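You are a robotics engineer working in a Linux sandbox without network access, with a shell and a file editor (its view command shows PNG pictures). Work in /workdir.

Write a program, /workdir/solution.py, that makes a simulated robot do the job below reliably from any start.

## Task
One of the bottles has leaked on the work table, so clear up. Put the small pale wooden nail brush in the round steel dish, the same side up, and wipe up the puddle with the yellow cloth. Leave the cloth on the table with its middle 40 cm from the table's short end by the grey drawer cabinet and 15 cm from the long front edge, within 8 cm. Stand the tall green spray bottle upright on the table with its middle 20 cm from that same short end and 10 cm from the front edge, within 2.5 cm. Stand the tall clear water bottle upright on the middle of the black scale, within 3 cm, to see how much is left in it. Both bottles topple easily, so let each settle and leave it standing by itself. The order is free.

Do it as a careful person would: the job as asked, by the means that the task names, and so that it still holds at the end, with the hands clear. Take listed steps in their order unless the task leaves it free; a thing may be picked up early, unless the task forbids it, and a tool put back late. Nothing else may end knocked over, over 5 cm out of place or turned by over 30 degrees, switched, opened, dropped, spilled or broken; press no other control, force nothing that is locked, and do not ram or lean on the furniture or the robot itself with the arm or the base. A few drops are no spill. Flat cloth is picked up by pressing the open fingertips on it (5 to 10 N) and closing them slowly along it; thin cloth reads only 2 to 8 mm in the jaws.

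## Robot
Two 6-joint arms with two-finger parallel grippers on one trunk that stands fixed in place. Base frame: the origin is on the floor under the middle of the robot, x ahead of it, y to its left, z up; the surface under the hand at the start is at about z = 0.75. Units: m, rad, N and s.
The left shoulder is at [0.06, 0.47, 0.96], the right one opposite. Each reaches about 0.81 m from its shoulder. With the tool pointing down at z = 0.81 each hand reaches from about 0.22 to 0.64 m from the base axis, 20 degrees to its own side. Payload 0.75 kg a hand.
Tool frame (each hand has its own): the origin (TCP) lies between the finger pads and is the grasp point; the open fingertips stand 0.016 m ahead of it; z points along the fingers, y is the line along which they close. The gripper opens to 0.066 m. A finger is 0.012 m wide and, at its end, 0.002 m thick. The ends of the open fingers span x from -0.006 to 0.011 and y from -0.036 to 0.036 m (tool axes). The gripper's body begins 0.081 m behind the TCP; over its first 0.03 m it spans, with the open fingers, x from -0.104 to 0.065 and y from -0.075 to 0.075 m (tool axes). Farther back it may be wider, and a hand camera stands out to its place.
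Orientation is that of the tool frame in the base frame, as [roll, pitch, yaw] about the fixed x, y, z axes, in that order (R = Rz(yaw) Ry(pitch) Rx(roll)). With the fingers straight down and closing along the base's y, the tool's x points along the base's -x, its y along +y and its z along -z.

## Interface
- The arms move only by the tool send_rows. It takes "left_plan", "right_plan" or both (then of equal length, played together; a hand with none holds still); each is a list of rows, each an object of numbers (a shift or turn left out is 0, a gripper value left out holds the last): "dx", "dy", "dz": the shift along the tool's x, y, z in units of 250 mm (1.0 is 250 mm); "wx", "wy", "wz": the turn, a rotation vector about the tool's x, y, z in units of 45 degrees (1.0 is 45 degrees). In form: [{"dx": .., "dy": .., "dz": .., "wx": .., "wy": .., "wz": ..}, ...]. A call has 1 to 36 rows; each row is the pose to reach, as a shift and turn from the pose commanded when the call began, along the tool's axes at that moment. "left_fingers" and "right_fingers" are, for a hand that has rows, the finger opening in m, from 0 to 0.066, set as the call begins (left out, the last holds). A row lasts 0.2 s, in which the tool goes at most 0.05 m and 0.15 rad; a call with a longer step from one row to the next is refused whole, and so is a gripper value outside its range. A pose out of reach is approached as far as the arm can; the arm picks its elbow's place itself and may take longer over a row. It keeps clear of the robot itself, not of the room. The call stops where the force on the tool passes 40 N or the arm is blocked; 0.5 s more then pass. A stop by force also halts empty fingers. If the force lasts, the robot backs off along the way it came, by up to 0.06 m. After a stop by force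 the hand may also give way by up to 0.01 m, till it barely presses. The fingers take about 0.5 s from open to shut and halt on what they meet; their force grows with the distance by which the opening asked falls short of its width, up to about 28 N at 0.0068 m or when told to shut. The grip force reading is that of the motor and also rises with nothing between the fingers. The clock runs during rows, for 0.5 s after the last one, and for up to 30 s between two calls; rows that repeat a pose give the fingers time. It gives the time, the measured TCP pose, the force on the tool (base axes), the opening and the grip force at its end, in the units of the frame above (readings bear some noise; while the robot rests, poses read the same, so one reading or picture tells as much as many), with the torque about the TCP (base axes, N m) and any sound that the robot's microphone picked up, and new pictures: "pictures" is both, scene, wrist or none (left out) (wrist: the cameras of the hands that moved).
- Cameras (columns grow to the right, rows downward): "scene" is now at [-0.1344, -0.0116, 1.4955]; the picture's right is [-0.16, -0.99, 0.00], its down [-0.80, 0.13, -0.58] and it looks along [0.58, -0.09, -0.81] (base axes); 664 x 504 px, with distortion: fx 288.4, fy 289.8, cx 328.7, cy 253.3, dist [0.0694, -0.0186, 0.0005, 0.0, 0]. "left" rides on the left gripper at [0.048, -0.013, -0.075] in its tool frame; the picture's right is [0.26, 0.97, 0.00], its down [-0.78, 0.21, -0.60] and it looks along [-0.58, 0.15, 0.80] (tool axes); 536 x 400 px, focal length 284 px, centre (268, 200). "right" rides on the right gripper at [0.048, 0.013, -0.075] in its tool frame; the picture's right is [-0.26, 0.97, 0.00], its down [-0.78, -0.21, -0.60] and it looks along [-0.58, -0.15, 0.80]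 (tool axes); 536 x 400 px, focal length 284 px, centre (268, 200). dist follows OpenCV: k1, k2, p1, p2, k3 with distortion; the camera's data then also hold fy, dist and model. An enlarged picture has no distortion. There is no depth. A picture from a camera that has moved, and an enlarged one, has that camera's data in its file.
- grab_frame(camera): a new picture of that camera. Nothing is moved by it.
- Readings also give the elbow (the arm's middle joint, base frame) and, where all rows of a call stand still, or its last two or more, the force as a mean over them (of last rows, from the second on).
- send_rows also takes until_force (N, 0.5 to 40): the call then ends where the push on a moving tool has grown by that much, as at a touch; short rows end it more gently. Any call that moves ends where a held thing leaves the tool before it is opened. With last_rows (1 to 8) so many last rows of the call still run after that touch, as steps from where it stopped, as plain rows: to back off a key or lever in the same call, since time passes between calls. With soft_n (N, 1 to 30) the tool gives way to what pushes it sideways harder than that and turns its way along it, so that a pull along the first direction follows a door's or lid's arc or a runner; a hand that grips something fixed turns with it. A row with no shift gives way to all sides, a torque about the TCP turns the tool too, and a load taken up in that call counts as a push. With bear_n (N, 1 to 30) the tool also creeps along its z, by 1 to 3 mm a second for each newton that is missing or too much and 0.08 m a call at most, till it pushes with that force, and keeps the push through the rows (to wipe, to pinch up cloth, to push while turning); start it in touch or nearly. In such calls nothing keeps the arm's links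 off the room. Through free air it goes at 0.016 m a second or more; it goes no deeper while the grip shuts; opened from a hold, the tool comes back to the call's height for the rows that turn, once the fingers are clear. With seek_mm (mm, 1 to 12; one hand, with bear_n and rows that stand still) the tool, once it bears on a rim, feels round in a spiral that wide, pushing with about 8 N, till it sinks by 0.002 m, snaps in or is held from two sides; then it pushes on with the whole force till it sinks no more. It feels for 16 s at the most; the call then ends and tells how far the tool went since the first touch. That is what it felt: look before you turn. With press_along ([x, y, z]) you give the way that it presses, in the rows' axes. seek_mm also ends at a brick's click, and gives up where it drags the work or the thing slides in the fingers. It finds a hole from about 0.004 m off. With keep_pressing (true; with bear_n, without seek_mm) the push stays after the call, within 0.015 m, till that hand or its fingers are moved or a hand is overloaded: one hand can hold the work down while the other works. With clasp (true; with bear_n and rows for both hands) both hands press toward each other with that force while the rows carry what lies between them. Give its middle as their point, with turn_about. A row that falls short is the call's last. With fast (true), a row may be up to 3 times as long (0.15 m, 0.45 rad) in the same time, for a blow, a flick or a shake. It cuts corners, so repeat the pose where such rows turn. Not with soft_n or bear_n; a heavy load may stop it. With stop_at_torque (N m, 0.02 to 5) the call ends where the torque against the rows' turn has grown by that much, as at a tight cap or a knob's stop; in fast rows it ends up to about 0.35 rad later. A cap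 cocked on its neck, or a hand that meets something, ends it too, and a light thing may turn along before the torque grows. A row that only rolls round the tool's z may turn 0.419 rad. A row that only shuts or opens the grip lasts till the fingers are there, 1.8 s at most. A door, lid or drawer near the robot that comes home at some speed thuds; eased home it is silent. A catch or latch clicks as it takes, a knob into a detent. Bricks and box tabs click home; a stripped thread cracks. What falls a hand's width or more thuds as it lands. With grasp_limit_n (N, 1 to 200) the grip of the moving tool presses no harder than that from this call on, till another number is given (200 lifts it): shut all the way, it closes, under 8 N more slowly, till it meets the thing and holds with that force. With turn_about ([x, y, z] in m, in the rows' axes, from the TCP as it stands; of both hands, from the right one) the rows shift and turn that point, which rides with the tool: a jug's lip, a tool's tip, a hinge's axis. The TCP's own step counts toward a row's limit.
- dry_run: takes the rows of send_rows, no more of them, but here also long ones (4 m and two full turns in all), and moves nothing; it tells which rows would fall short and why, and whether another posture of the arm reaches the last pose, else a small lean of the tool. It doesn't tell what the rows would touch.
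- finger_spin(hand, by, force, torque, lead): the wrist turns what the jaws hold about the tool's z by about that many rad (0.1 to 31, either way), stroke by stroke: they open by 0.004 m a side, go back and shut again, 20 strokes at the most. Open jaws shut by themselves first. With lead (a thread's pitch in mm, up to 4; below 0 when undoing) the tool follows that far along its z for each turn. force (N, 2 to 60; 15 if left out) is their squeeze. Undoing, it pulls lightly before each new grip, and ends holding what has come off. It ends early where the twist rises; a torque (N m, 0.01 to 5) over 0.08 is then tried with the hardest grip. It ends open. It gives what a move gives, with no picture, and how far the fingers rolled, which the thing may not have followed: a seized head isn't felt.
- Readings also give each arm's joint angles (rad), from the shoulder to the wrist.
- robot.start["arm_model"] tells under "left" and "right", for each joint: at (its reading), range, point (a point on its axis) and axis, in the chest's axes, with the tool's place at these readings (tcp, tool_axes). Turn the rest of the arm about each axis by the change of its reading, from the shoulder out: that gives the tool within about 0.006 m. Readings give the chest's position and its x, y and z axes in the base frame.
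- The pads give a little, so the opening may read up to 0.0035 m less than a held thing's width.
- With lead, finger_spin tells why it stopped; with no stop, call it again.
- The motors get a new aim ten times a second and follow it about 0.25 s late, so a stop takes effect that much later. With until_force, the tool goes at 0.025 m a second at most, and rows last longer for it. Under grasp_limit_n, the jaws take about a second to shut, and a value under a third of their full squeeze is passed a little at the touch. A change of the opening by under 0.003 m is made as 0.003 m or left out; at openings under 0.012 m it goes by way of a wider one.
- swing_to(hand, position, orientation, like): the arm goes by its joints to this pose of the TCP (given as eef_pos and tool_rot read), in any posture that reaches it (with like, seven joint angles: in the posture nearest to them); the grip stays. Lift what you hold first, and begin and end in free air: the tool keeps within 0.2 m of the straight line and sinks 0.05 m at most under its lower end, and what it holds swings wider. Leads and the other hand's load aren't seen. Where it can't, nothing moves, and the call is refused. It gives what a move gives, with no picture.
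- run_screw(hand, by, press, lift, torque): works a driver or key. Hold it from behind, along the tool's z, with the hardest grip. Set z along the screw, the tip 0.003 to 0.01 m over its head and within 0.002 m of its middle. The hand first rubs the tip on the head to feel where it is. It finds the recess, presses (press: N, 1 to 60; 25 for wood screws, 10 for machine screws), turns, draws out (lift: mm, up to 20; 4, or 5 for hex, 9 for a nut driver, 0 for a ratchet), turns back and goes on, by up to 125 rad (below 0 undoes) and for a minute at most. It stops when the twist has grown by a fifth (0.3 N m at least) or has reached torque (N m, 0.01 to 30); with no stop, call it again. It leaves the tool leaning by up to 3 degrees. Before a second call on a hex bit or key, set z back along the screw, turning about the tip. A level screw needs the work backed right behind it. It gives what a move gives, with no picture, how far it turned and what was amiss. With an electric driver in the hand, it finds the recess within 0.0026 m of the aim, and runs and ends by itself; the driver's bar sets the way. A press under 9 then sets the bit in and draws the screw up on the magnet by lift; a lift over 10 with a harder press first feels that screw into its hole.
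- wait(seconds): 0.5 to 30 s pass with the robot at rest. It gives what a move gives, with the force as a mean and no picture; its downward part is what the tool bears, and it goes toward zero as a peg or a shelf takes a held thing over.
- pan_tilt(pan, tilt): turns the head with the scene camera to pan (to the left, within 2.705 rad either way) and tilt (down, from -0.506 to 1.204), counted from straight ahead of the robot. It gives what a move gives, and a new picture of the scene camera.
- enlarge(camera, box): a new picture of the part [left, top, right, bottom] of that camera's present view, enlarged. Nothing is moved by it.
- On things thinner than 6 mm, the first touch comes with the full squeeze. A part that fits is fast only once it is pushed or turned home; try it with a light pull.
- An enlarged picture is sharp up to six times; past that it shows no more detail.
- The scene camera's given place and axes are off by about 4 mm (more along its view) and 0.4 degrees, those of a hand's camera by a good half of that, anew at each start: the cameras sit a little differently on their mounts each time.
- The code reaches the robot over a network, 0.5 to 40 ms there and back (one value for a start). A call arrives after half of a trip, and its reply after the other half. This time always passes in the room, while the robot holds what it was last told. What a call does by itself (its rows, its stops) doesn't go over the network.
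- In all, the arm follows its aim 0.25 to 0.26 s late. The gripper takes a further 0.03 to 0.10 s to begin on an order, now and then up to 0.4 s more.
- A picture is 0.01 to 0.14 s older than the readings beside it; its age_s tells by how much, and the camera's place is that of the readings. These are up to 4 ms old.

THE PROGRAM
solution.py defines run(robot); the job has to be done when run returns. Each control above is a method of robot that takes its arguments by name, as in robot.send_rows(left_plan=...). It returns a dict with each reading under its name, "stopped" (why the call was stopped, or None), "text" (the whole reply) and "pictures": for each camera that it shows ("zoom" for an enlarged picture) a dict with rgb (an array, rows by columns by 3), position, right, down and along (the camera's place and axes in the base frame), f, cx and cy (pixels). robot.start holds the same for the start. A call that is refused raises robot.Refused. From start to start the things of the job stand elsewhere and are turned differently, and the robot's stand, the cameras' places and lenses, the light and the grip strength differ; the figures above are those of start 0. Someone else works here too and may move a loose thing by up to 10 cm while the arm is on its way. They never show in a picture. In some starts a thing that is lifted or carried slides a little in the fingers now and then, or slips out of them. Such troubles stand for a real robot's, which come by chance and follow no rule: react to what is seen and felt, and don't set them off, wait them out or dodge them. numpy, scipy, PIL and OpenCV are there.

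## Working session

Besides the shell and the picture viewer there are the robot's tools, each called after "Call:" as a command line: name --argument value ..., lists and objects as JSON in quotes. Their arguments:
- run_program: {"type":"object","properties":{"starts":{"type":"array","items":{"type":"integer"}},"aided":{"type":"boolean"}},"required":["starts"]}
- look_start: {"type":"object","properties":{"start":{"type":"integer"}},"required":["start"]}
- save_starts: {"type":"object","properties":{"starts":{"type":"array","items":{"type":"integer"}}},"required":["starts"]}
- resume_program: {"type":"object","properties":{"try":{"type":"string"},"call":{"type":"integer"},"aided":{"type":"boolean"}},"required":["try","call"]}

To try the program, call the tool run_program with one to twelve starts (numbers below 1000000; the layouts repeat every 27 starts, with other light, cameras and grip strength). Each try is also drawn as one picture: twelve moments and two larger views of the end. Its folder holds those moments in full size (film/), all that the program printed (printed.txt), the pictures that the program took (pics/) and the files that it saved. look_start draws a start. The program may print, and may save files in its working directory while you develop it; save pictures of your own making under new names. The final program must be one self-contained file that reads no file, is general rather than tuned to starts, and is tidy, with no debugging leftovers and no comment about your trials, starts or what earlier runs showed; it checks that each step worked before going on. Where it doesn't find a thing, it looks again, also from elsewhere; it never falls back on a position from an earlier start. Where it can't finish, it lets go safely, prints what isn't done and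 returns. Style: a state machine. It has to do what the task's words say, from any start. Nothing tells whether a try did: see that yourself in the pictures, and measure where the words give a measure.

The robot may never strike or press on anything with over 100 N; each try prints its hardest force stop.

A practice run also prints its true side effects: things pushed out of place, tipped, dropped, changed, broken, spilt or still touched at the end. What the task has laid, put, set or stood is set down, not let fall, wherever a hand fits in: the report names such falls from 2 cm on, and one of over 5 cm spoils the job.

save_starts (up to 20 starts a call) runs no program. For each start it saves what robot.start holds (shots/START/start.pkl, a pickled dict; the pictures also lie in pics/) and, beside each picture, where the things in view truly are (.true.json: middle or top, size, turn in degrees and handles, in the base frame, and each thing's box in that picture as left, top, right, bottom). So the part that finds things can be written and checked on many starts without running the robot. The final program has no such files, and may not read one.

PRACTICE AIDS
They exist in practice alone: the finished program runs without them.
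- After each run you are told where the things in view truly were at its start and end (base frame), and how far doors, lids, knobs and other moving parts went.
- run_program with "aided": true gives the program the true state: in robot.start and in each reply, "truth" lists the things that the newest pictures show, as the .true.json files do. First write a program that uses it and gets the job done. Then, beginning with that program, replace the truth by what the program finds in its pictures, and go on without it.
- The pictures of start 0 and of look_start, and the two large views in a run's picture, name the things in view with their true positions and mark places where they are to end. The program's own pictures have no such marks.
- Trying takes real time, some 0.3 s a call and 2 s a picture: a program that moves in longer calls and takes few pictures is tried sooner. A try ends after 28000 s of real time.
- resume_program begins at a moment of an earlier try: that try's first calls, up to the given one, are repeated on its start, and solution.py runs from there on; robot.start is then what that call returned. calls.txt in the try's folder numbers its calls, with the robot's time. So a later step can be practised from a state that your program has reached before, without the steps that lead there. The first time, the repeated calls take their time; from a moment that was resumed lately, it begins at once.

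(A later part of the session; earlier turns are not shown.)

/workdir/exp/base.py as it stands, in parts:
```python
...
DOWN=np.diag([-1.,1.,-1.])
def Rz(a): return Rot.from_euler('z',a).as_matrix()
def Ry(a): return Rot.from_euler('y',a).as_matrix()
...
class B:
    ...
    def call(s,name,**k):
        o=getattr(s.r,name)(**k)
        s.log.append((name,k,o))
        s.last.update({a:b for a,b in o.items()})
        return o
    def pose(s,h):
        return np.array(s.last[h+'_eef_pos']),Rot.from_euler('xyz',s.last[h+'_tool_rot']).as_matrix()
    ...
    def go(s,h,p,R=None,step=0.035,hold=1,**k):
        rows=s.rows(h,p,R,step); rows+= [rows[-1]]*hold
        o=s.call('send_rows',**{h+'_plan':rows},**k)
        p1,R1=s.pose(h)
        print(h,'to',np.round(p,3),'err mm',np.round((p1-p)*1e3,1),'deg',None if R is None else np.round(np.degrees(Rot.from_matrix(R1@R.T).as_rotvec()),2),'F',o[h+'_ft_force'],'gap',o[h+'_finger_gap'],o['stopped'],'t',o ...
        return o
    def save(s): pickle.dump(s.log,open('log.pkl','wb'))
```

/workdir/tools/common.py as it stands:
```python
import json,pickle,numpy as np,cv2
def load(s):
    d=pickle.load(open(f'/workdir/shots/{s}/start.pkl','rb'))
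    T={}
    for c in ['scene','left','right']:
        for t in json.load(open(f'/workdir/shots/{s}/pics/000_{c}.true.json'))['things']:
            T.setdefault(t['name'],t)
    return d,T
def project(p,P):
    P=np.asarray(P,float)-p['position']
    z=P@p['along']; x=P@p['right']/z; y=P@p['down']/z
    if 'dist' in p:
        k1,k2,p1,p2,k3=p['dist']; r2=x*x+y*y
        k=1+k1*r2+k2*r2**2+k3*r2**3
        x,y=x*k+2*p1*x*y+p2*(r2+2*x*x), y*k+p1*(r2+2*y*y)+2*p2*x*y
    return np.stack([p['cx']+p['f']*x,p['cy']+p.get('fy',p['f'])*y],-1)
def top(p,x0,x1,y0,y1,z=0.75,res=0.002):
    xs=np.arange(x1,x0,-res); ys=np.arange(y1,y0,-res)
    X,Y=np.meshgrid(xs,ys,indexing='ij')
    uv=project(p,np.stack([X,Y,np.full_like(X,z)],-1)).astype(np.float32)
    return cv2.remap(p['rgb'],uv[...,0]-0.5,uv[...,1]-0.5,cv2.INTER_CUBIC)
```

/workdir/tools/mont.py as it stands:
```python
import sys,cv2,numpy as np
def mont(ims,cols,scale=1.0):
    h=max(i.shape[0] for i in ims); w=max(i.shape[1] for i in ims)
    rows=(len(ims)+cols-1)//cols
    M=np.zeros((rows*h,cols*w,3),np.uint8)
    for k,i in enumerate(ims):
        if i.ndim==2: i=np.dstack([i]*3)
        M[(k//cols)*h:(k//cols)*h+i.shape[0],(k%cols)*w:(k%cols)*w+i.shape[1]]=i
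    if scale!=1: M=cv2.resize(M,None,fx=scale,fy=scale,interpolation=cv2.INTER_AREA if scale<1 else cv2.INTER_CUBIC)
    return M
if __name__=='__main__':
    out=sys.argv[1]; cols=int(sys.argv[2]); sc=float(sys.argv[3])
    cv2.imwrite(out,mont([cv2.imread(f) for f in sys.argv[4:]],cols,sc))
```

View /workdir/v/a.png

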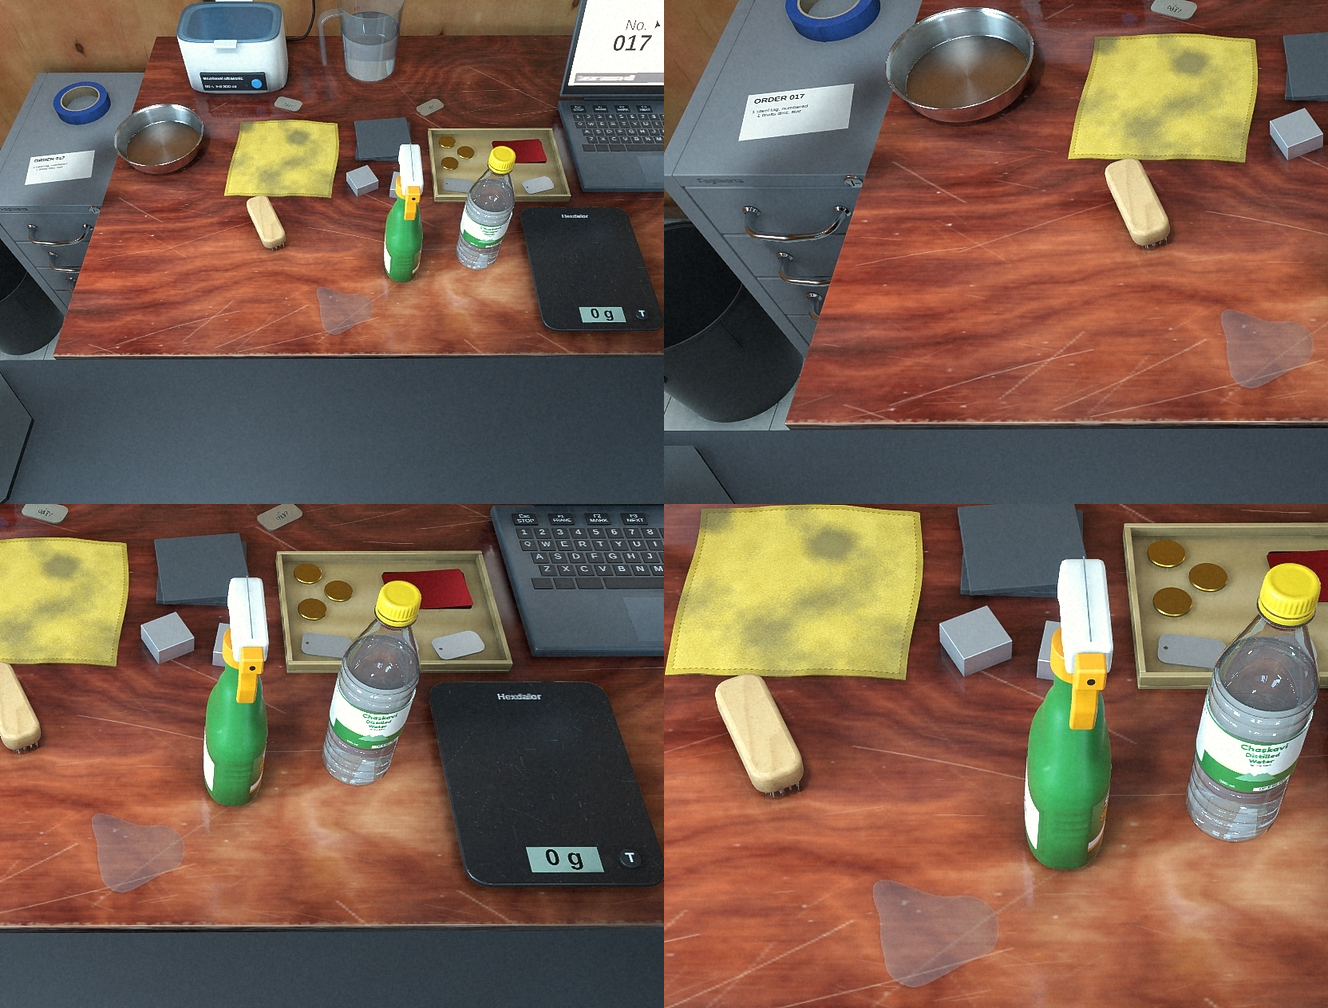

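View /workdir/v/b.png

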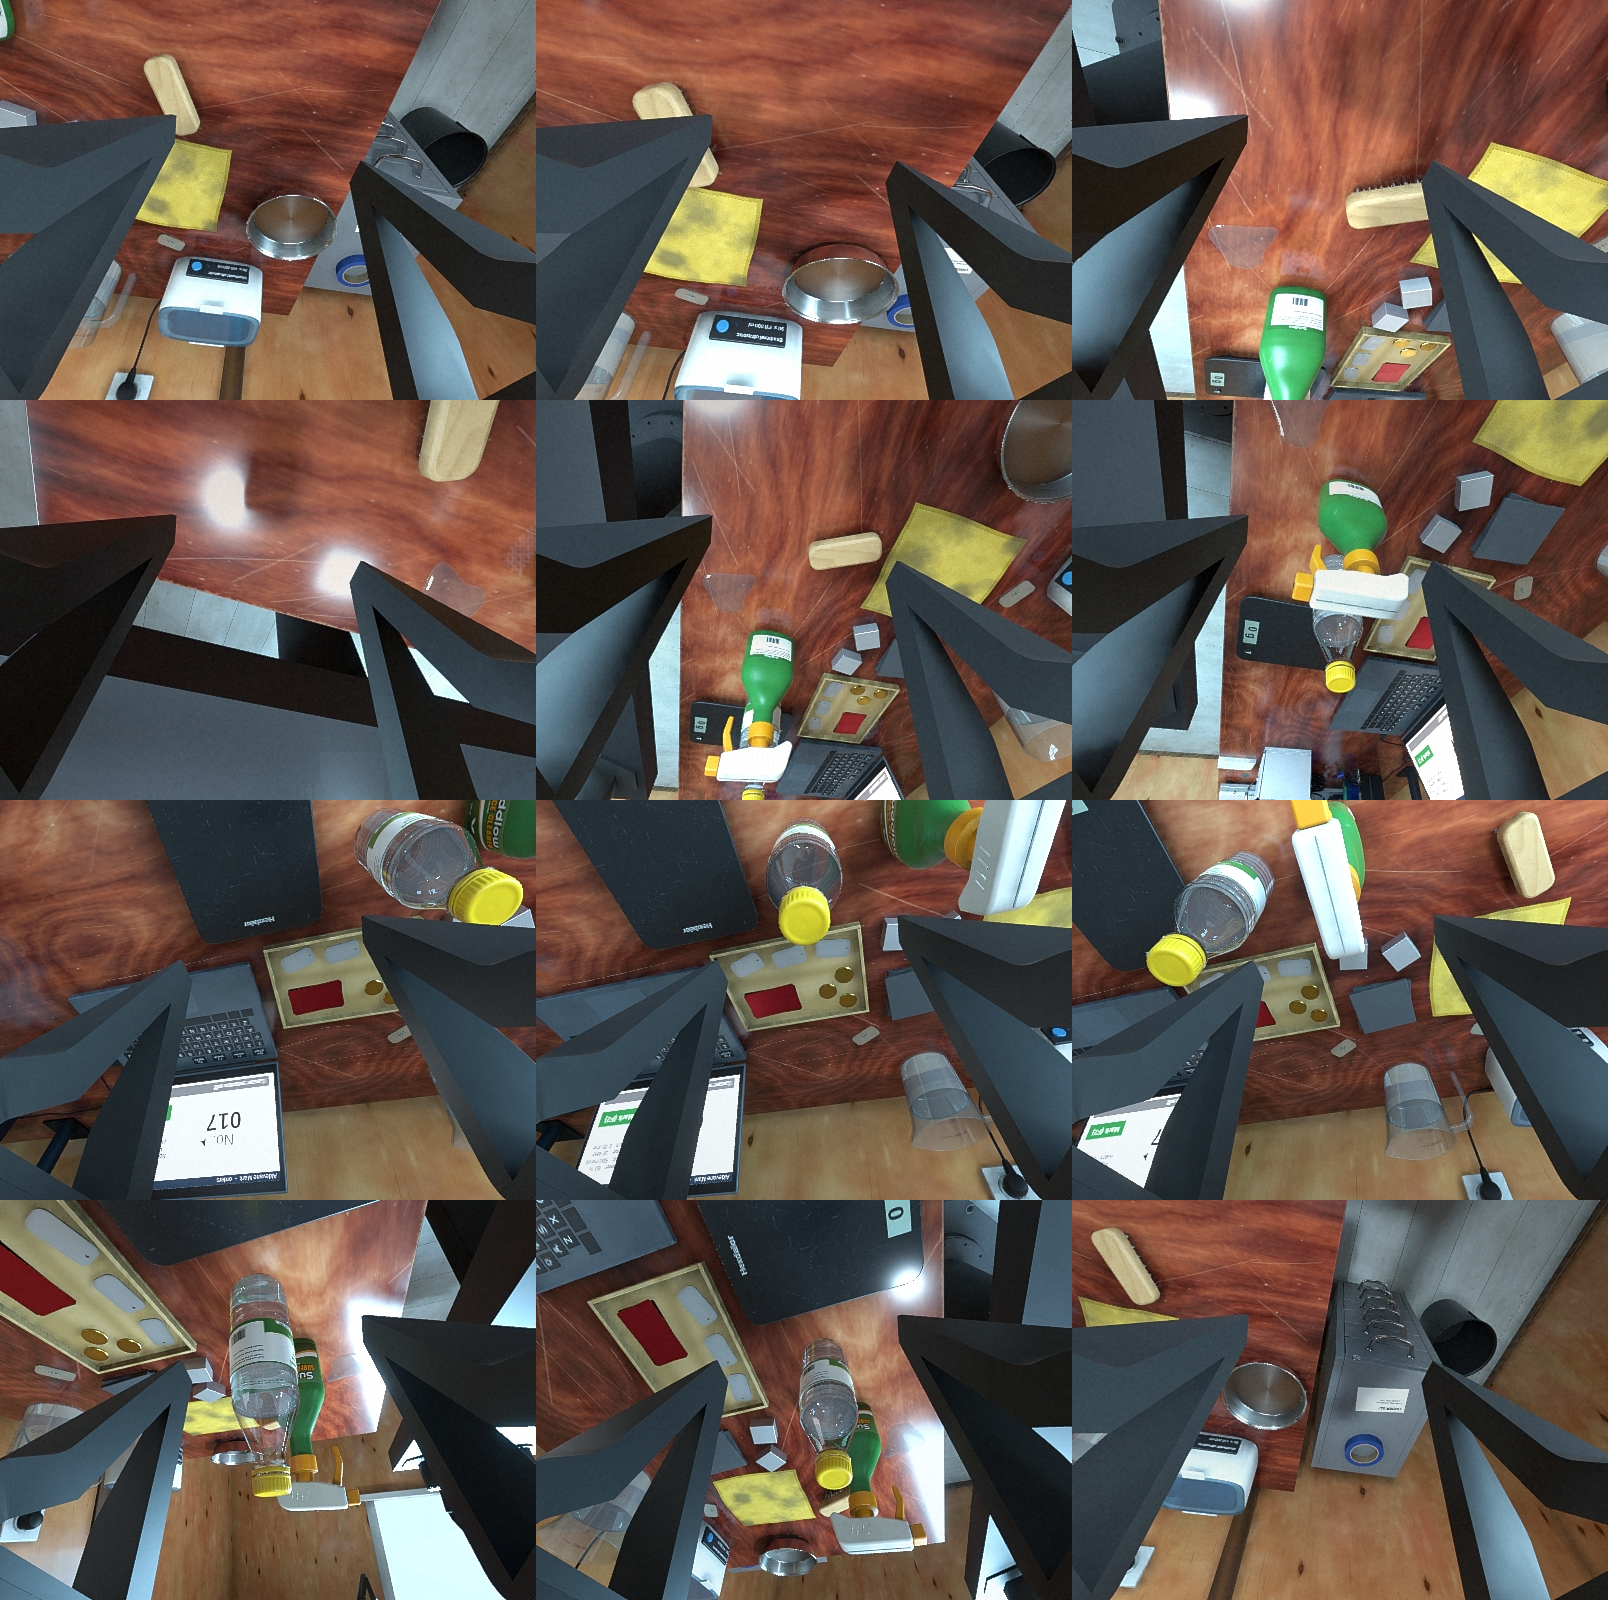

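```bash
cd /workdir; cat > tools/loc_test.py <<'E'
import sys; sys.path.insert(0,'tools')
from common import *; from mont import mont
from scipy.spatial.transform import Rotation as Rot
log=pickle.load(open('runs/004_start0/log.pkl','rb'))
Z=[o['pictures']['zoom'] for n,k,o in log if n=='enlarge']
X0,X1,Y0,Y1,RES=0.15,0.85,-0.55,0.55,0.001
def topm(p):
    xs=np.arange(X1,X0,-RES); ys=np.arange(Y1,Y0,-RES)
    X,Y=np.meshgrid(xs,ys,indexing='ij')
    P=np.stack([X,Y,np.full_like(X,0.75)],-1)
    uv=project(p,P).astype(np.float32)
    h,w=p['rgb'].shape[:2]
    ok=((P-p['position'])@p['along']>0.01)&(uv[...,0]>1)&(uv[...,0]<w-1)&(uv[...,1]>1)&(uv[...,1]<h-1)
    im=cv2.remap(p['rgb'],uv[...,0]-0.5,uv[...,1]-0.5,cv2.INTER_CUBIC); im[~ok]=0
    return im,ok
M,ok=topm(Z[0])
for z in Z[1:3]:
    m,o=topm(z); M[o]=m[o]
cv2.imwrite('v/map.png',M[...,::-1])
sift=cv2.SIFT_create(contrastThreshold=0.01)
def g(im): return cv2.createCLAHE(2.0,(12,12)).apply(cv2.cvtColor(im,cv2.COLOR_RGB2GRAY))
km,dm=sift.detectAndCompute(g(M),None)
def xy(pts): return np.c_[X1-pts[:,1]*RES,Y1-pts[:,0]*RES,np.full(len(pts),0.75)]
for i,(n,k,o) in enumerate(log):
    for h in('left','right'):
        p=o.get('pictures',{}).get(h)
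        if not p: continue
        im,ok=topm(p)
        kk,dd=sift.detectAndCompute(g(im),cv2.erode(ok.astype(np.uint8),np.ones((9,9))))
        ms=[a for a,b in cv2.BFMatcher().knnMatch(dd,dm,k=2) if a.distance<0.85*b.distance]
        A=xy(np.array([kk[m.queryIdx].pt for m in ms])); Bm=xy(np.array([km[m.trainIdx].pt for m in ms]))
        s=np.linalg.norm(A-Bm,axis=1)<0.08; A=A[s];Bm=Bm[s]
        uv=project(p,A)
        K=np.array([[p['f'],0,p['cx']],[0,p['f'],p['cy']],[0,0,1.]])
        Rc=np.stack([p['right'],p['down'],p['along']])
        if len(A)<6: print(i,h,'few');continue
        okk,rv,tv,inl=cv2.solvePnPRansac(Bm,uv,K,None,reprojectionError=2.0,iterationsCount=2000,flags=cv2.SOLVEPNP_AP3P)
        if not okk: print(i,h,'fail');continue
        rv,tv=cv2.solvePnPRefineLM(Bm[inl[:,0]],uv[inl[:,0]],K,None,rv,tv)
        Rt=cv2.Rodrigues(rv)[0]; C=-Rt.T@tv[:,0]
        dR=Rt.T@Rc
        tcp=np.array(o[h+'_eef_pos']); Rtool=Rot.from_euler('xyz',o[h+'_tool_rot']).as_matrix()
        tt=C+dR@(tcp-p['position'])
        rvw=np.degrees(Rot.from_matrix(dR).as_rotvec())
        print(i,h,len(A),len(inl),'tcp',tcp,'rot',np.round(rvw,2),'rot tool',np.round(Rtool.T@rvw,2),'dcam',np.round((C-p['position'])*1e3,1),'dtcp',np.round((tt-tcp)*1e3,1),o[h+'_joint angles'])
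E
python3 tools/loc_test.py
```

```text
0 left 286 199 tcp [0.3589 0.2152 1.0096] rot [-5.33 45.31 -1.55] rot tool [ 5.33 45.29  1.98] dcam [363.5  83.2 202. ] dtcp [296.5  75.  191.1] [0.707, 0.129, 0.0, 1.578, 0.0, 1.447, 0.705]
0 right 259 165 tcp [ 0.3382 -0.1045  1.0106] rot [18.66 73.35  2.3 ] rot tool [-18.68  73.3   -3.21] dcam [ 608.1 -139.7   32.9] dtcp [ 501.3 -112.8   42.2] [0.92, 0.363, 0.0, 1.237, 0.0, 1.553, 0.92]
13 left 297 220 tcp [0.3455 0.2519 1.0517] rot [-3.07 50.52 -2.88] rot tool [ 3.12 50.52  2.78] dcam [463.7  70.4 196.7] dtcp [389.7  65.3 187.3] [0.653, -0.003, 0.0, 1.604, -0.003, 1.536, 0.653]
14 left 206 107 tcp [0.353 0.246 0.927] rot [-14.53  75.63  -1.52] rot tool [14.58 75.63  0.82] dcam [440.5  55.3   5.5] dtcp [332.8  34.8  15.6] [0.654, 0.113, 0.0, 1.887, -0.003, 1.127, 0.654]
15 left 195 110 tcp [0.3497 0.2487 0.9208] rot [-14.45  55.35  -0.23] rot tool [14.43 55.36  0.4 ] dcam [356.2  87.7 136.4] dtcp [274.3  66.3 129.9] [0.654, 0.119, 0.0, 1.902, -0.003, 1.122, 0.654]
16 left 229 187 tcp [0.3503 0.2521 0.9174] rot [71.73 22.31 -4.79] rot tool [17.15 73.17  4.26] dcam [ 116.2 -427.4   41.3] dtcp [  84.4 -323.5   49.8] [0.642, 0.122, 0.0, 1.909, 0.003, 1.117, -0.859]
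17 left 88 74 tcp [0.3504 0.2521 0.9168] rot [ 27.96 -66.55  -3.85] rot tool [17.92 69.94  3.53] dcam [-293.  -126.   -52.6] dtcp [-194.7  -84.9  -49.4] [0.644, 0.122, 0.0, 1.911, 0.0, 1.114, -2.353]
18 left 298 237 tcp [0.3506 0.2489 1.0389] rot [15.09  3.58 -4.21] rot tool [ 2.58 15.37  3.9 ] dcam [ 50.5 -47.9 257.1] dtcp [ 42.8 -27.1 247.3] [0.651, 0.044, 0.0, 1.59, -0.002, 1.543, -0.862]
19 left 225 132 tcp [0.3301 0.0215 1.0632] rot [42.67 12.24 -3.76] rot tool [ 9.24 43.31  4.84] dcam [  80.2 -388.5  248.2] dtcp [  60.9 -325.7  233.6] [1.035, 0.71, 0.0, 0.471, -0.017, 1.934, -0.471]
20 left 217 168 tcp [0.3326 0.4176 1.115 ] rot [-16.76  72.34  -2.45] rot tool [16.85 72.32  2.17] dcam [ 502.1  105.2 -221.6] dtcp [ 398.6   81.5 -211.8] [0.183, -0.248, 0.0, 1.655, 0.009, 1.747, 0.183]
21 right 203 127 tcp [ 0.3564 -0.304   1.0526] rot [18.2  72.49  2.62] rot tool [-18.24  72.46  -3.13] dcam [ 679.4 -156.7  125.1] dtcp [ 573.8 -130.5  132.6] [0.513, -0.061, 0.0, 1.669, -0.005, 1.539, 0.513]
22 right 192 132 tcp [ 0.374  -0.178   1.0508] rot [17.24 74.08  2.04] rot tool [-17.52  74.01  -2.3 ] dcam [ 675.7 -139.6   86.5] dtcp [ 567.6 -114.6   94.3] [0.754, 0.237, 0.0, 1.29, -0.009, 1.613, 0.75]
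23 right 310 240 tcp [ 0.3704 -0.0635  1.0508] rot [ 1.75 50.52  4.75] rot tool [-1.59 50.51 -4.92] dcam [524.1  -3.4 223.9] dtcp [4.496e+02 2.000e-01 2.135e+02] [0.92, 0.62, 0.0, 0.681, -0.003, 1.845, 0.923]
24 right 226 154 tcp [ 0.37   -0.3271  1.042 ] rot [-70.86  21.22   4.09] rot tool [-16.36  72.21  -2.62] dcam [199.5 657.  125.5] dtcp [169.1 554.1 133.2] [0.424, -0.047, 0.0, 1.688, 0.012, 1.518, -1.08]
25 right 92 54 tcp [ 0.3508 -0.3299  0.9536] rot [-78.89  35.49   3.2 ] rot tool [-28.1   81.12  11.14] dcam [304.4 658.9 314.1] dtcp [255.8 554.  277.6] [0.154, -0.134, 0.0, 2.178, 0.574, 1.047, -1.632]
```

View /workdir/v/map.png

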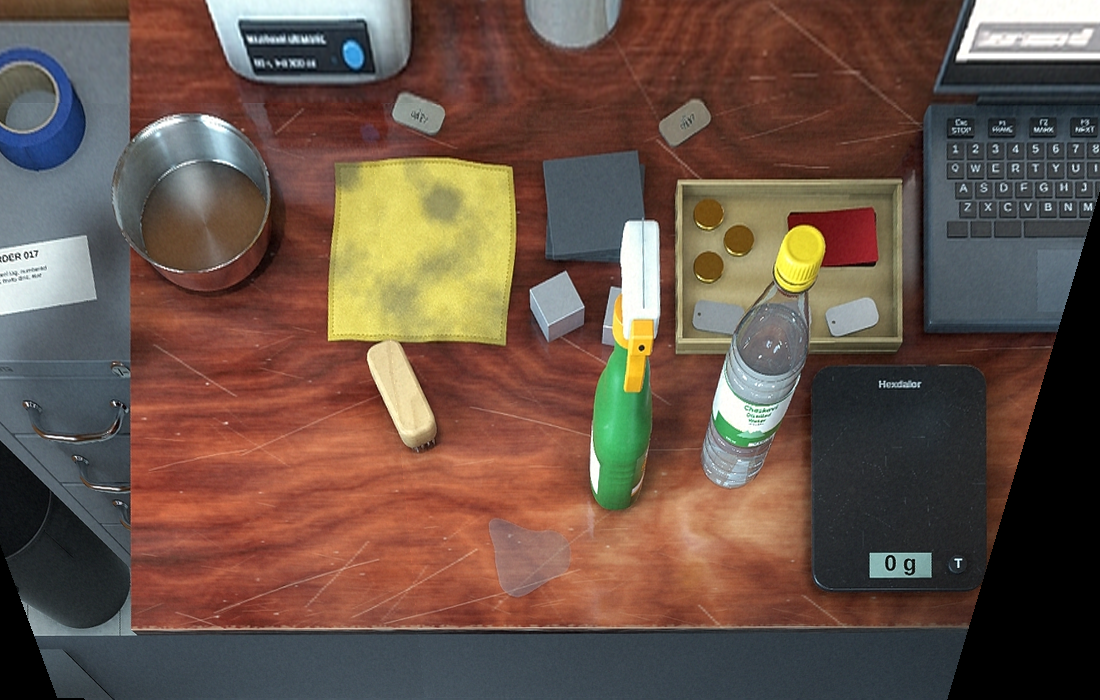

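```bash
cd /workdir; python3 - <<'E'
s=open('tools/loc_test.py').read()
s=s.replace("rv,tv=cv2.solvePnPRefineLM(Bm[inl[:,0]],uv[inl[:,0]],K,None,rv,tv)","rv,tv=cv2.solvePnPRefineLM(Bm[inl[:,0]],uv[inl[:,0]],K,None,cv2.Rodrigues(Rc)[0],(-Rc@p['position']).reshape(3,1)); e=cv2.projectPoints(Bm[inl[:,0]],rv,tv,K,None)[0][:,0]-uv[inl[:,0]]; print('rms %.2f'%np.sqrt((e**2).mean()),end=' ')")
open('tools/loc_test.py','w').write(s)
E
python3 tools/loc_test.py
```

```text
rms 0.54 0 left 286 199 tcp [0.3589 0.2152 1.0096] rot [-1.06 -2.11 -3.11] rot tool [ 1.03 -2.13  3.1 ] dcam [-7.3  1.6 -0.4] dtcp [-3.9 -2.3  1.1] [0.707, 0.129, 0.0, 1.578, 0.0, 1.447, 0.705]
rms 0.51 0 right 259 165 tcp [ 0.3382 -0.1045  1.0106] rot [-0.03 -1.45  2.42] rot tool [ 0.05 -1.47 -2.4 ] dcam [-4.2 -0.1  2.3] dtcp [-1.7  1.9  3.5] [0.92, 0.363, 0.0, 1.237, 0.0, 1.553, 0.92]
rms 0.53 13 left 297 220 tcp [0.3455 0.2519 1.0517] rot [-0.64 -2.16 -3.02] rot tool [ 0.66 -2.16  3.02] dcam [-6.7  0.3 -0.7] dtcp [-3.4 -3.1  1. ] [0.653, -0.003, 0.0, 1.604, -0.003, 1.536, 0.653]
rms 0.57 14 left 206 107 tcp [0.353 0.246 0.927] rot [-1.04 -2.   -3.45] rot tool [ 1.09 -1.98  3.45] dcam [-7.   3.  -0.4] dtcp [-3.8 -1.3  1.2] [0.654, 0.113, 0.0, 1.887, -0.003, 1.127, 0.654]
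rms 0.54 15 left 195 110 tcp [0.3497 0.2487 0.9208] rot [-0.7  -2.07 -3.31] rot tool [ 0.71 -2.08  3.3 ] dcam [-7.5  0.2 -0.4] dtcp [-4.2 -3.5  1.2] [0.654, 0.119, 0.0, 1.902, -0.003, 1.122, 0.654]
rms 0.50 16 left 229 187 tcp [0.3503 0.2521 0.9174] rot [-0.81 -2.37 -3.28] rot tool [-2.31 -0.95  3.28] dcam [-3.9 -0.8 -0.8] dtcp [-3.5 -2.7  0.5] [0.642, 0.122, 0.0, 1.909, 0.003, 1.117, -0.859]
rms 0.57 17 left 88 74 tcp [0.3504 0.2521 0.9168] rot [-1.28 -2.39 -3.14] rot tool [-1.61  2.19  3.14] dcam [-5.7 -3.   1.4] dtcp [-3.6 -2.2 -0.1] [0.644, 0.122, 0.0, 1.911, 0.0, 1.114, -2.353]
rms 0.48 18 left 298 237 tcp [0.3506 0.2489 1.0389] rot [-0.78 -2.35 -2.99] rot tool [-2.37 -0.84  2.96] dcam [-3.7 -1.  -0.4] dtcp [-3.1 -2.6  0.8] [0.651, 0.044, 0.0, 1.59, -0.002, 1.543, -0.862]
rms 0.51 19 left 225 132 tcp [0.3301 0.0215 1.0632] rot [-1.82 -1.74 -2.72] rot tool [-1.56 -2.01  2.7 ] dcam [-2.9 -1.   0.8] dtcp [-3.1 -4.1  2.9] [1.035, 0.71, 0.0, 0.471, -0.017, 1.934, -0.471]
rms 0.49 20 left 217 168 tcp [0.3326 0.4176 1.115 ] rot [ 0.59 -2.58 -2.78] rot tool [-0.63 -2.56  2.78] dcam [-8.7  0.8 -2.7] dtcp [-4.8 -0.7 -0.5] [0.183, -0.248, 0.0, 1.655, 0.009, 1.747, 0.183]
rms 0.53 21 right 203 127 tcp [ 0.3564 -0.304   1.0526] rot [-0.62 -1.18  2.77] rot tool [ 0.63 -1.2  -2.76] dcam [-2.1 -5.2  7. ] dtcp [ 0.  -3.6  8.1] [0.513, -0.061, 0.0, 1.669, -0.005, 1.539, 0.513]
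rms 0.48 22 right 192 132 tcp [ 0.374  -0.178   1.0508] rot [ 0.12 -1.46  2.61] rot tool [-0.13 -1.48 -2.6 ] dcam [-2.8 -4.8  2.7] dtcp [-0.3 -2.3  3.9] [0.754, 0.237, 0.0, 1.29, -0.009, 1.613, 0.75]
rms 0.53 23 right 310 240 tcp [ 0.3704 -0.0635  1.0508] rot [ 0.33 -1.54  2.31] rot tool [-0.34 -1.55 -2.31] dcam [-4.7 -1.8  2.5] dtcp [-2.2  0.6  3.8] [0.92, 0.62, 0.0, 0.681, -0.003, 1.845, 0.923]
rms 0.45 24 right 226 154 tcp [ 0.37   -0.3271  1.042 ] rot [-0.58 -1.76  2.55] rot tool [ 1.79  0.51 -2.54] dcam [ 2.9 -2.8  3.6] dtcp [ 3.2 -2.9  3.6] [0.424, -0.047, 0.0, 1.688, 0.012, 1.518, -1.08]
rms 0.59 25 right 92 54 tcp [ 0.3508 -0.3299  0.9536] rot [-1.21 -2.52  1.72] rot tool [ 1.44  1.02 -2.77] dcam [-0.1 -5.8 -0.6] dtcp [-0.5 -6.1 -1.4] [0.154, -0.134, 0.0, 2.178, 0.574, 1.047, -1.632]
```

```bash
cd /workdir; cat exp/base.py > solution.py; cat >> solution.py <<'E'
def run(robot):
    b=B(robot)
    try:
        for h,sg in (('left',1),('right',-1)):
            p,R=b.pose(h)
            b.go(h,[p[0],p[1],1.10],DOWN)
            b.go(h,[0.33,sg*0.42,1.12],DOWN)
        o=b.call('pan_tilt',pan=0.0,tilt=0.95)
        o=b.call('enlarge',camera='scene',box=[150,170,480,340])
        o=b.call('enlarge',camera='scene',box=[150,180,330,330])
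        o=b.call('enlarge',camera='scene',box=[290,180,470,330])
        b.go('left',[0.37,0.25,1.0],Rz(-1.57)@DOWN)
        b.go('left',[0.37,0.16,0.95],Rz(-1.57)@Ry(-0.6)@DOWN,pictures='wrist')
        b.call('enlarge',camera='left',box=[130,0,420,330])
        b.go('left',[0.37,0.10,1.0],Rz(-1.57)@Ry(-0.6)@DOWN,pictures='wrist')
        b.go('left',[0.40,0.26,0.87],Rz(-1.14)@Ry(-0.5)@DOWN,pictures='wrist')
        b.go('left',[0.45,0.33,0.87],Rz(0)@Ry(-0.5)@DOWN,pictures='wrist')
        b.go('left',[0.58,0.338,0.90],Rz(0)@Ry(-0.2)@DOWN,pictures='wrist')
        b.go('left',[0.33,0.42,1.12],DOWN)
        b.go('right',[0.37,-0.36,1.0],Rz(1.57)@DOWN)
        b.go('right',[0.37,-0.36,0.95],Rz(1.57)@Ry(-0.6)@DOWN,pictures='wrist')
        b.go('right',[0.33,-0.3,1.08],DOWN)
        b.go('right',[0.23,-0.065,1.05],Ry(-0.3)@DOWN,pictures='wrist')
        b.go('right',[0.40,-0.065,1.08],Ry(0.4)@DOWN,pictures='wrist')
        b.go('right',[0.33,-0.42,1.12],DOWN)
        rng=np.random.default_rng(0)
        for i in range(40):
            p=np.array([rng.uniform(0.25,0.5),rng.uniform(0.15,0.4),rng.uniform(1.02,1.1)])
            if i%2: p=b.pose('left')[0]+rng.normal(0,0.012,3)
            b.go('left',p,Rz(rng.uniform(-0.3,0.3))@Ry(rng.uniform(-0.3,0))@DOWN if i%2==0 else None,hold=i%3)
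        b.call('wait',seconds=2); print(b.last['text'])
    finally:
        b.save()
E
```

```text
(no output)
```

Call:
run_program --starts '[0]'

```text
start 0: the program ran to its end; ended at 90 s after 63 calls; force stops 0; side effects: none; picture: runs/005_start0/film.png
truly, at the start (base frame, m): soot brush middle [0.438, 0.143, 0.767], turned 25.0 degrees; dish top [0.614, 0.338, 0.764], turned 39.0 degrees; yellow wiping cloth middle [0.598, 0.128, 0.751], its own corners [[0.509, 0.221, 0.751], [0.504, 0.044, 0.752], [0.681, 0.037, 0.751], [0.687, 0.214, 0.751]], 100% lying open; work table front strip top [0.35, -0.14, 0.75], turned -90.0 degrees; surface cleaner middle [0.37, -0.065, 0.862], turned 0.0 degrees; water bottle middle [0.39, -0.18, 0.856], turned -90.0 degrees; kitchen scale pan top [0.378, -0.34, 0.768], turned -90.0 degrees; surface cleaner trigger middle [0.339, -0.065, 0.93], turned to -0.0 degrees (shut 0.0, open 20.0); lid middle [0.39, -0.18, 0.96], turned -90.0 degrees; aluminium block middle [0.522, -0.075, 0.76], turned -101.0 degrees; steel tag middle [0.527, -0.167, 0.755], turned -99.0 degrees; aluminium block middle [0.534, -0.007, 0.76], turned -63.0 degrees; steel tag middle [0.527, -0.233, 0.755], turned -84.0 degrees; kitchen scale middle [0.36, -0.34, 0.759], turned -90.0 degrees; brass disc middle [0.577, -0.157, 0.755], turned -90.0 degrees; steel tag middle [0.527, -0.299, 0.755], turned -73.0 degrees
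truly, at the end (base frame, m): soot brush middle [0.438, 0.143, 0.767], turned 25.0 degrees; dish top [0.614, 0.338, 0.764], turned 39.0 degrees; yellow wiping cloth middle [0.598, 0.128, 0.751], its own corners [[0.509, 0.221, 0.751], [0.504, 0.044, 0.752], [0.681, 0.037, 0.751], [0.687, 0.214, 0.751]], 100% lying open; work table front strip top [0.35, -0.14, 0.75], turned -90.0 degrees; surface cleaner middle [0.37, -0.065, 0.862], turned 0.0 degrees; water bottle middle [0.39, -0.18, 0.856], turned -90.0 degrees; kitchen scale pan top [0.378, -0.34, 0.768], turned -90.0 degrees; surface cleaner trigger middle [0.339, -0.065, 0.93], turned to -0.0 degrees (shut 0.0, open 20.0); lid middle [0.39, -0.18, 0.96], turned -90.0 degrees; tray side clamp middle [0.391, -0.735, 0.976], slid to 0.0 (shut 0.0, open 0.064); kitchen scale tare button middle [0.274, -0.395, 0.769], slid to -0.0 (shut 0.0, open 0.002); aluminium block middle [0.534, -0.007, 0.76], turned -63.0 degrees; kitchen scale middle [0.36, -0.34, 0.759], turned -90.0 degrees; steel parts dish middle [0.614, 0.338, 0.771], turned 39.0 degrees; aluminium block middle [0.522, -0.075, 0.76], turned -101.0 degrees; slate coaster middle [0.635, -0.045, 0.759], turned -84.0 degrees
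truly, parts that move: surface cleaner trigger turns from 0 (shut) to 20 (open) degrees: -0 at the start, -0 to -0 on the way, -0 at the end; kitchen scale tare button slides from 0 (shut) to 2 (open) mm: -0 at the start, -0 to -0 on the way, -0 at the end; tray side clamp slides from 0 (shut) to 64 (open) mm: 0 at the start, 0 to 0 on the way, 0 at the end; bath start button slides from 0 (shut) to 2 (open) mm: -0 at the start, -0 to -0 on the way, -0 at the end; bath lid turns from 0 (shut) to 100 (open) degrees: -0 at the start, -0 to -0 on the way, -0 at the end
1 None t 69.8
left to [0.339 0.257 1.085] err mm [-6.4  4.3  6.5] deg None F [-11.8, 7.7, -10.4] gap 0.0661 None t 70.7
left to [0.477 0.161 1.086] err mm [-3.3 -3.3 -0.1] deg [-0.09  0.12  0.18] F [-11.5, 8.3, -4.4] gap 0.0661 None t 72.5
left to [0.471 0.159 1.076] err mm [  5.6  -2.4 -19.1] deg None F [26.7, -22.2, 12.1] gap 0.0661 None t 73.2
left to [0.486 0.182 1.089] err mm [-2.  -0.  -0.1] deg [0.01 0.16 0.15] F [24.6, -19.1, 13.4] gap 0.0661 None t 74.5
left to [0.48  0.175 1.086] err mm [0.8 1.5 2.4] deg None F [23.2, -15.7, 12.2] gap 0.0661 None t 75.6
left to [0.466 0.37  1.061] err mm [ 2.9  0.4 -0.7] deg [-0.8  -0.24  0.27] F [20.3, -5.7, 6.2] gap 0.0661 None t 77.3
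left to [0.48  0.375 1.068] err mm [-7.   2.9  9.4] deg None F [-15.7, 3.2, -10.2] gap 0.0661 None t 78.2
left to [0.481 0.337 1.089] err mm [ 4.9 -0.7 -8.8] deg [ 0.29  1.62 -0.39] F [20.4, -5.3, 8.9] gap 0.0661 None t 79.5
left to [0.484 0.331 1.086] err mm [-1.6  0.1 -5.2] deg None F [-0.2, 0.0, -9.4] gap 0.0661 None t 80.2
left to [0.395 0.199 1.062] err mm [-0.3 -3.5 12.8] deg [-0.33 -2.05  0.27] F [1.4, 0.1, 3.0] gap 0.0661 None t 81.9
left to [0.391 0.215 1.06 ] err mm [ 1.  -3.4 -9.5] deg None F [12.8, -13.6, 5.1] gap 0.0661 None t 83.0
left to [0.33  0.197 1.074] err mm [ 1.2  5.1 -4. ] deg [ 0.53 -0.46  0.27] F [2.5, 0.1, -9.4] gap 0.0661 None t 84.1
left to [0.325 0.204 1.054] err mm [-0.3 -2.1  4.3] deg None F [12.2, -13.0, 7.1] gap 0.0661 None t 85.0
left to [0.431 0.172 1.052] err mm [-4.7  1.   9.8] deg [-1.21 -0.43 -0.52] F [-16.2, 13.9, -10.8] gap 0.0661 None t 86.7
left to [0.427 0.166 1.051] err mm [2.3 1.6 5.4] deg None F [1.6, -1.3, 7.3] gap 0.0661 None t 87.4
time_s: 89.9
left_eef_pos: [0.4291, 0.1676, 1.0549]
left_tool_rot: [-3.113, 0.164, -2.915]
left_ft_force: [0.3, 0.0, 5.9]
left_mean force: [1.18, -0.38, 5.85]
left_ft_torque: [0.12, 0.31, 0.0]
left_finger_gap: 0.0661
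left_gripper_force: 0.0
left_joint angles: [0.735, 0.333, 0.0, 1.143, -0.117, 1.548, 0.955]
left_elbow: [0.175, 0.3661, 1.2239]
right_eef_pos: [0.3307, -0.4202, 1.1159]
right_tool_rot: [3.133, -0.012, 3.14]
right_ft_force: [1.2, 1.1, 1.0]
right_mean force: [1.89, 0.93, 0.5]
right_ft_torque: [-0.05, 0.06, -0.05]
right_finger_gap: 0.0661
right_gripper_force: 0.0
right_joint angles: [0.175, -0.257, 0.0, 1.66, 0.01, 1.749, 0.176]
right_elbow: [0.042, -0.4729, 1.2651]
chest position: [0.0, -0.0001, 0.96]
chest axes: [[1.0, 0.0, 0.0], [0.0, 1.0, 0.0], [0.0, 0.0, 1.0]]
head pan, tilt: [0.0, 0.948]
```

```bash
cd /workdir; P=runs/005_start0/pics; ls $P | grep png | tr '\n' ' '; head -22 runs/005_start0/printed.txt;  python3 tools/mont.py v/b.png 3 1 $(ls $P/*.png | grep -v 000_ | grep -v scene | tail -9)
```

```text
000_left.png 000_right.png 000_scene.png 006_scene.png 007_zoom.png 008_zoom.png 009_zoom.png 011_left.png 013_zoom.png 014_left.png 015_left.png 016_left.png 018_left.png 022_right.png 025_right.png 026_right.png left to [0.359 0.215 1.1  ] err mm [-0.6 -0.2 -5.8] deg [ 0.32  0.52 -0.02] F [-6.8, 4.4, -9.5] gap 0.0661 None t 1.3
left to [0.33 0.42 1.12] err mm [3.4 1.6 1. ] deg [-0.61 -0.    0.09] F [14.2, -3.6, 8.0] gap 0.0661 None t 3.2
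right to [ 0.338 -0.105  1.1  ] err mm [-1.  -1.3  2.4] deg [ 0.26 -0.23 -0.03] F [-12.9, -16.9, -13.4] gap 0.0661 None t 4.5
right to [ 0.33 -0.42  1.12] err mm [ 3.4  0.8 -5.4] deg [ 0.72  0.4  -0.04] F [11.4, 3.5, 5.0] gap 0.0661 None t 7.0
left to [0.37 0.25 1.  ] err mm [-3.2  1.2  5.6] deg [ 0.12 -0.78  0.14] F [-11.9, 9.4, -4.3] gap 0.0661 None t 11.5
left to [0.37 0.16 0.95] err mm [ 1.2 -4.2  4.4] deg [-0.35 -0.5  -0.43] F [1.9, -1.6, 7.0] gap 0.0661 None t 13.2
left to [0.37 0.1  1.  ] err mm [-0.7  5.6 -5.6] deg [ 0.4  -0.03  0.27] F [-12.7, 10.9, -4.2] gap 0.0661 None t 14.6
left to [0.4  0.26 0.87] err mm [ 0.  -5.8  0.6] deg [-0.34  0.6  -0.46] F [7.3, -4.9, 0.2] gap 0.0661 None t 16.5
left to [0.45 0.33 0.87] err mm [-0.4  3.1  0.4] deg [-0.33 -0.17  0.31] F [-11.1, 7.2, 2.1] gap 0.0661 None t 19.0
left to [0.58  0.338 0.9  ] err mm [ 0.1 -3.7 -0.9] deg [0.31 0.17 0.38] F [-21.5, 5.3, -1.9] gap 0.0661 None t 20.5
left to [0.33 0.42 1.12] err mm [  3.1   2.9 -11.5] deg [ 0.32  1.2  -0.38] F [2.1, -1.7, -8.7] gap 0.0661 None t 23.2
right to [ 0.37 -0.36  1.  ] err mm [-0.3 -0.1  8.3] deg [ 0.28 -1.12 -0.37] F [1.5, -0.1, 7.0] gap 0.0661 None t 26.5
right to [ 0.37 -0.36  0.95] err mm [-0.9 -0.1 -0.1] deg [-0.52 -0.08  0.9 ] F [1.9, 0.0, 6.2] gap 0.0661 None t 28.2
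right to [ 0.33 -0.3   1.08] err mm [ 0.6 -1.8 -5.1] deg [-0.02  0.52 -0.32] F [-10.2, -7.2, -8.6] gap 0.0661 None t 31.5
right to [ 0.23  -0.065  1.05 ] err mm [ 0.7 -1.8  0.6] deg [-0.31  0.11 -0.19] F [-3.9, -15.7, -8.0] gap 0.0661 None t 33.8
right to [ 0.4   -0.065  1.08 ] err mm [-51.9   2.8  -9.2] deg [ -0.03 -12.2    0.04] F [-9.0, -10.8, -4.5] gap 0.0661 None t 35.6
right to [ 0.33 -0.42  1.12] err mm [ 2.4  0.9 -5.2] deg [0.32 1.09 0.09] F [11.7, 3.3, 7.5] gap 0.0661 None t 38.6
left to [0.409 0.217 1.023] err mm [-4.6  4.9  8.5] deg [ 0.18 -0.11  0.21] F [-13.1, 9.8, -6.2] gap 0.0661 None t 40.5
left to [0.396 0.207 1.024] err mm [ 2.7 -1.8  1.5] deg None F [-6.9, 7.5, -0.7] gap 0.0661 None t 41.4
left to [0.251 0.364 1.023] err mm [ 2.9 -5.  -3. ] deg [-0.12 -0.17 -0.22] F [10.8, -7.5, 3.7] gap 0.0661 None t 43.7
left to [0.266 0.358 1.036] err mm [-4.4  4.  -1.4] deg None F [-7.4, 4.2, -7.6] gap 0.0661 None t 44.4
left to [0.418 0.312 1.069] err mm [ 2.1 -1.8  0.1] deg [0.24 0.43 0.3 ] F [-15.5, 6.1, -9.4] gap 0.0661 None t 46.1
```

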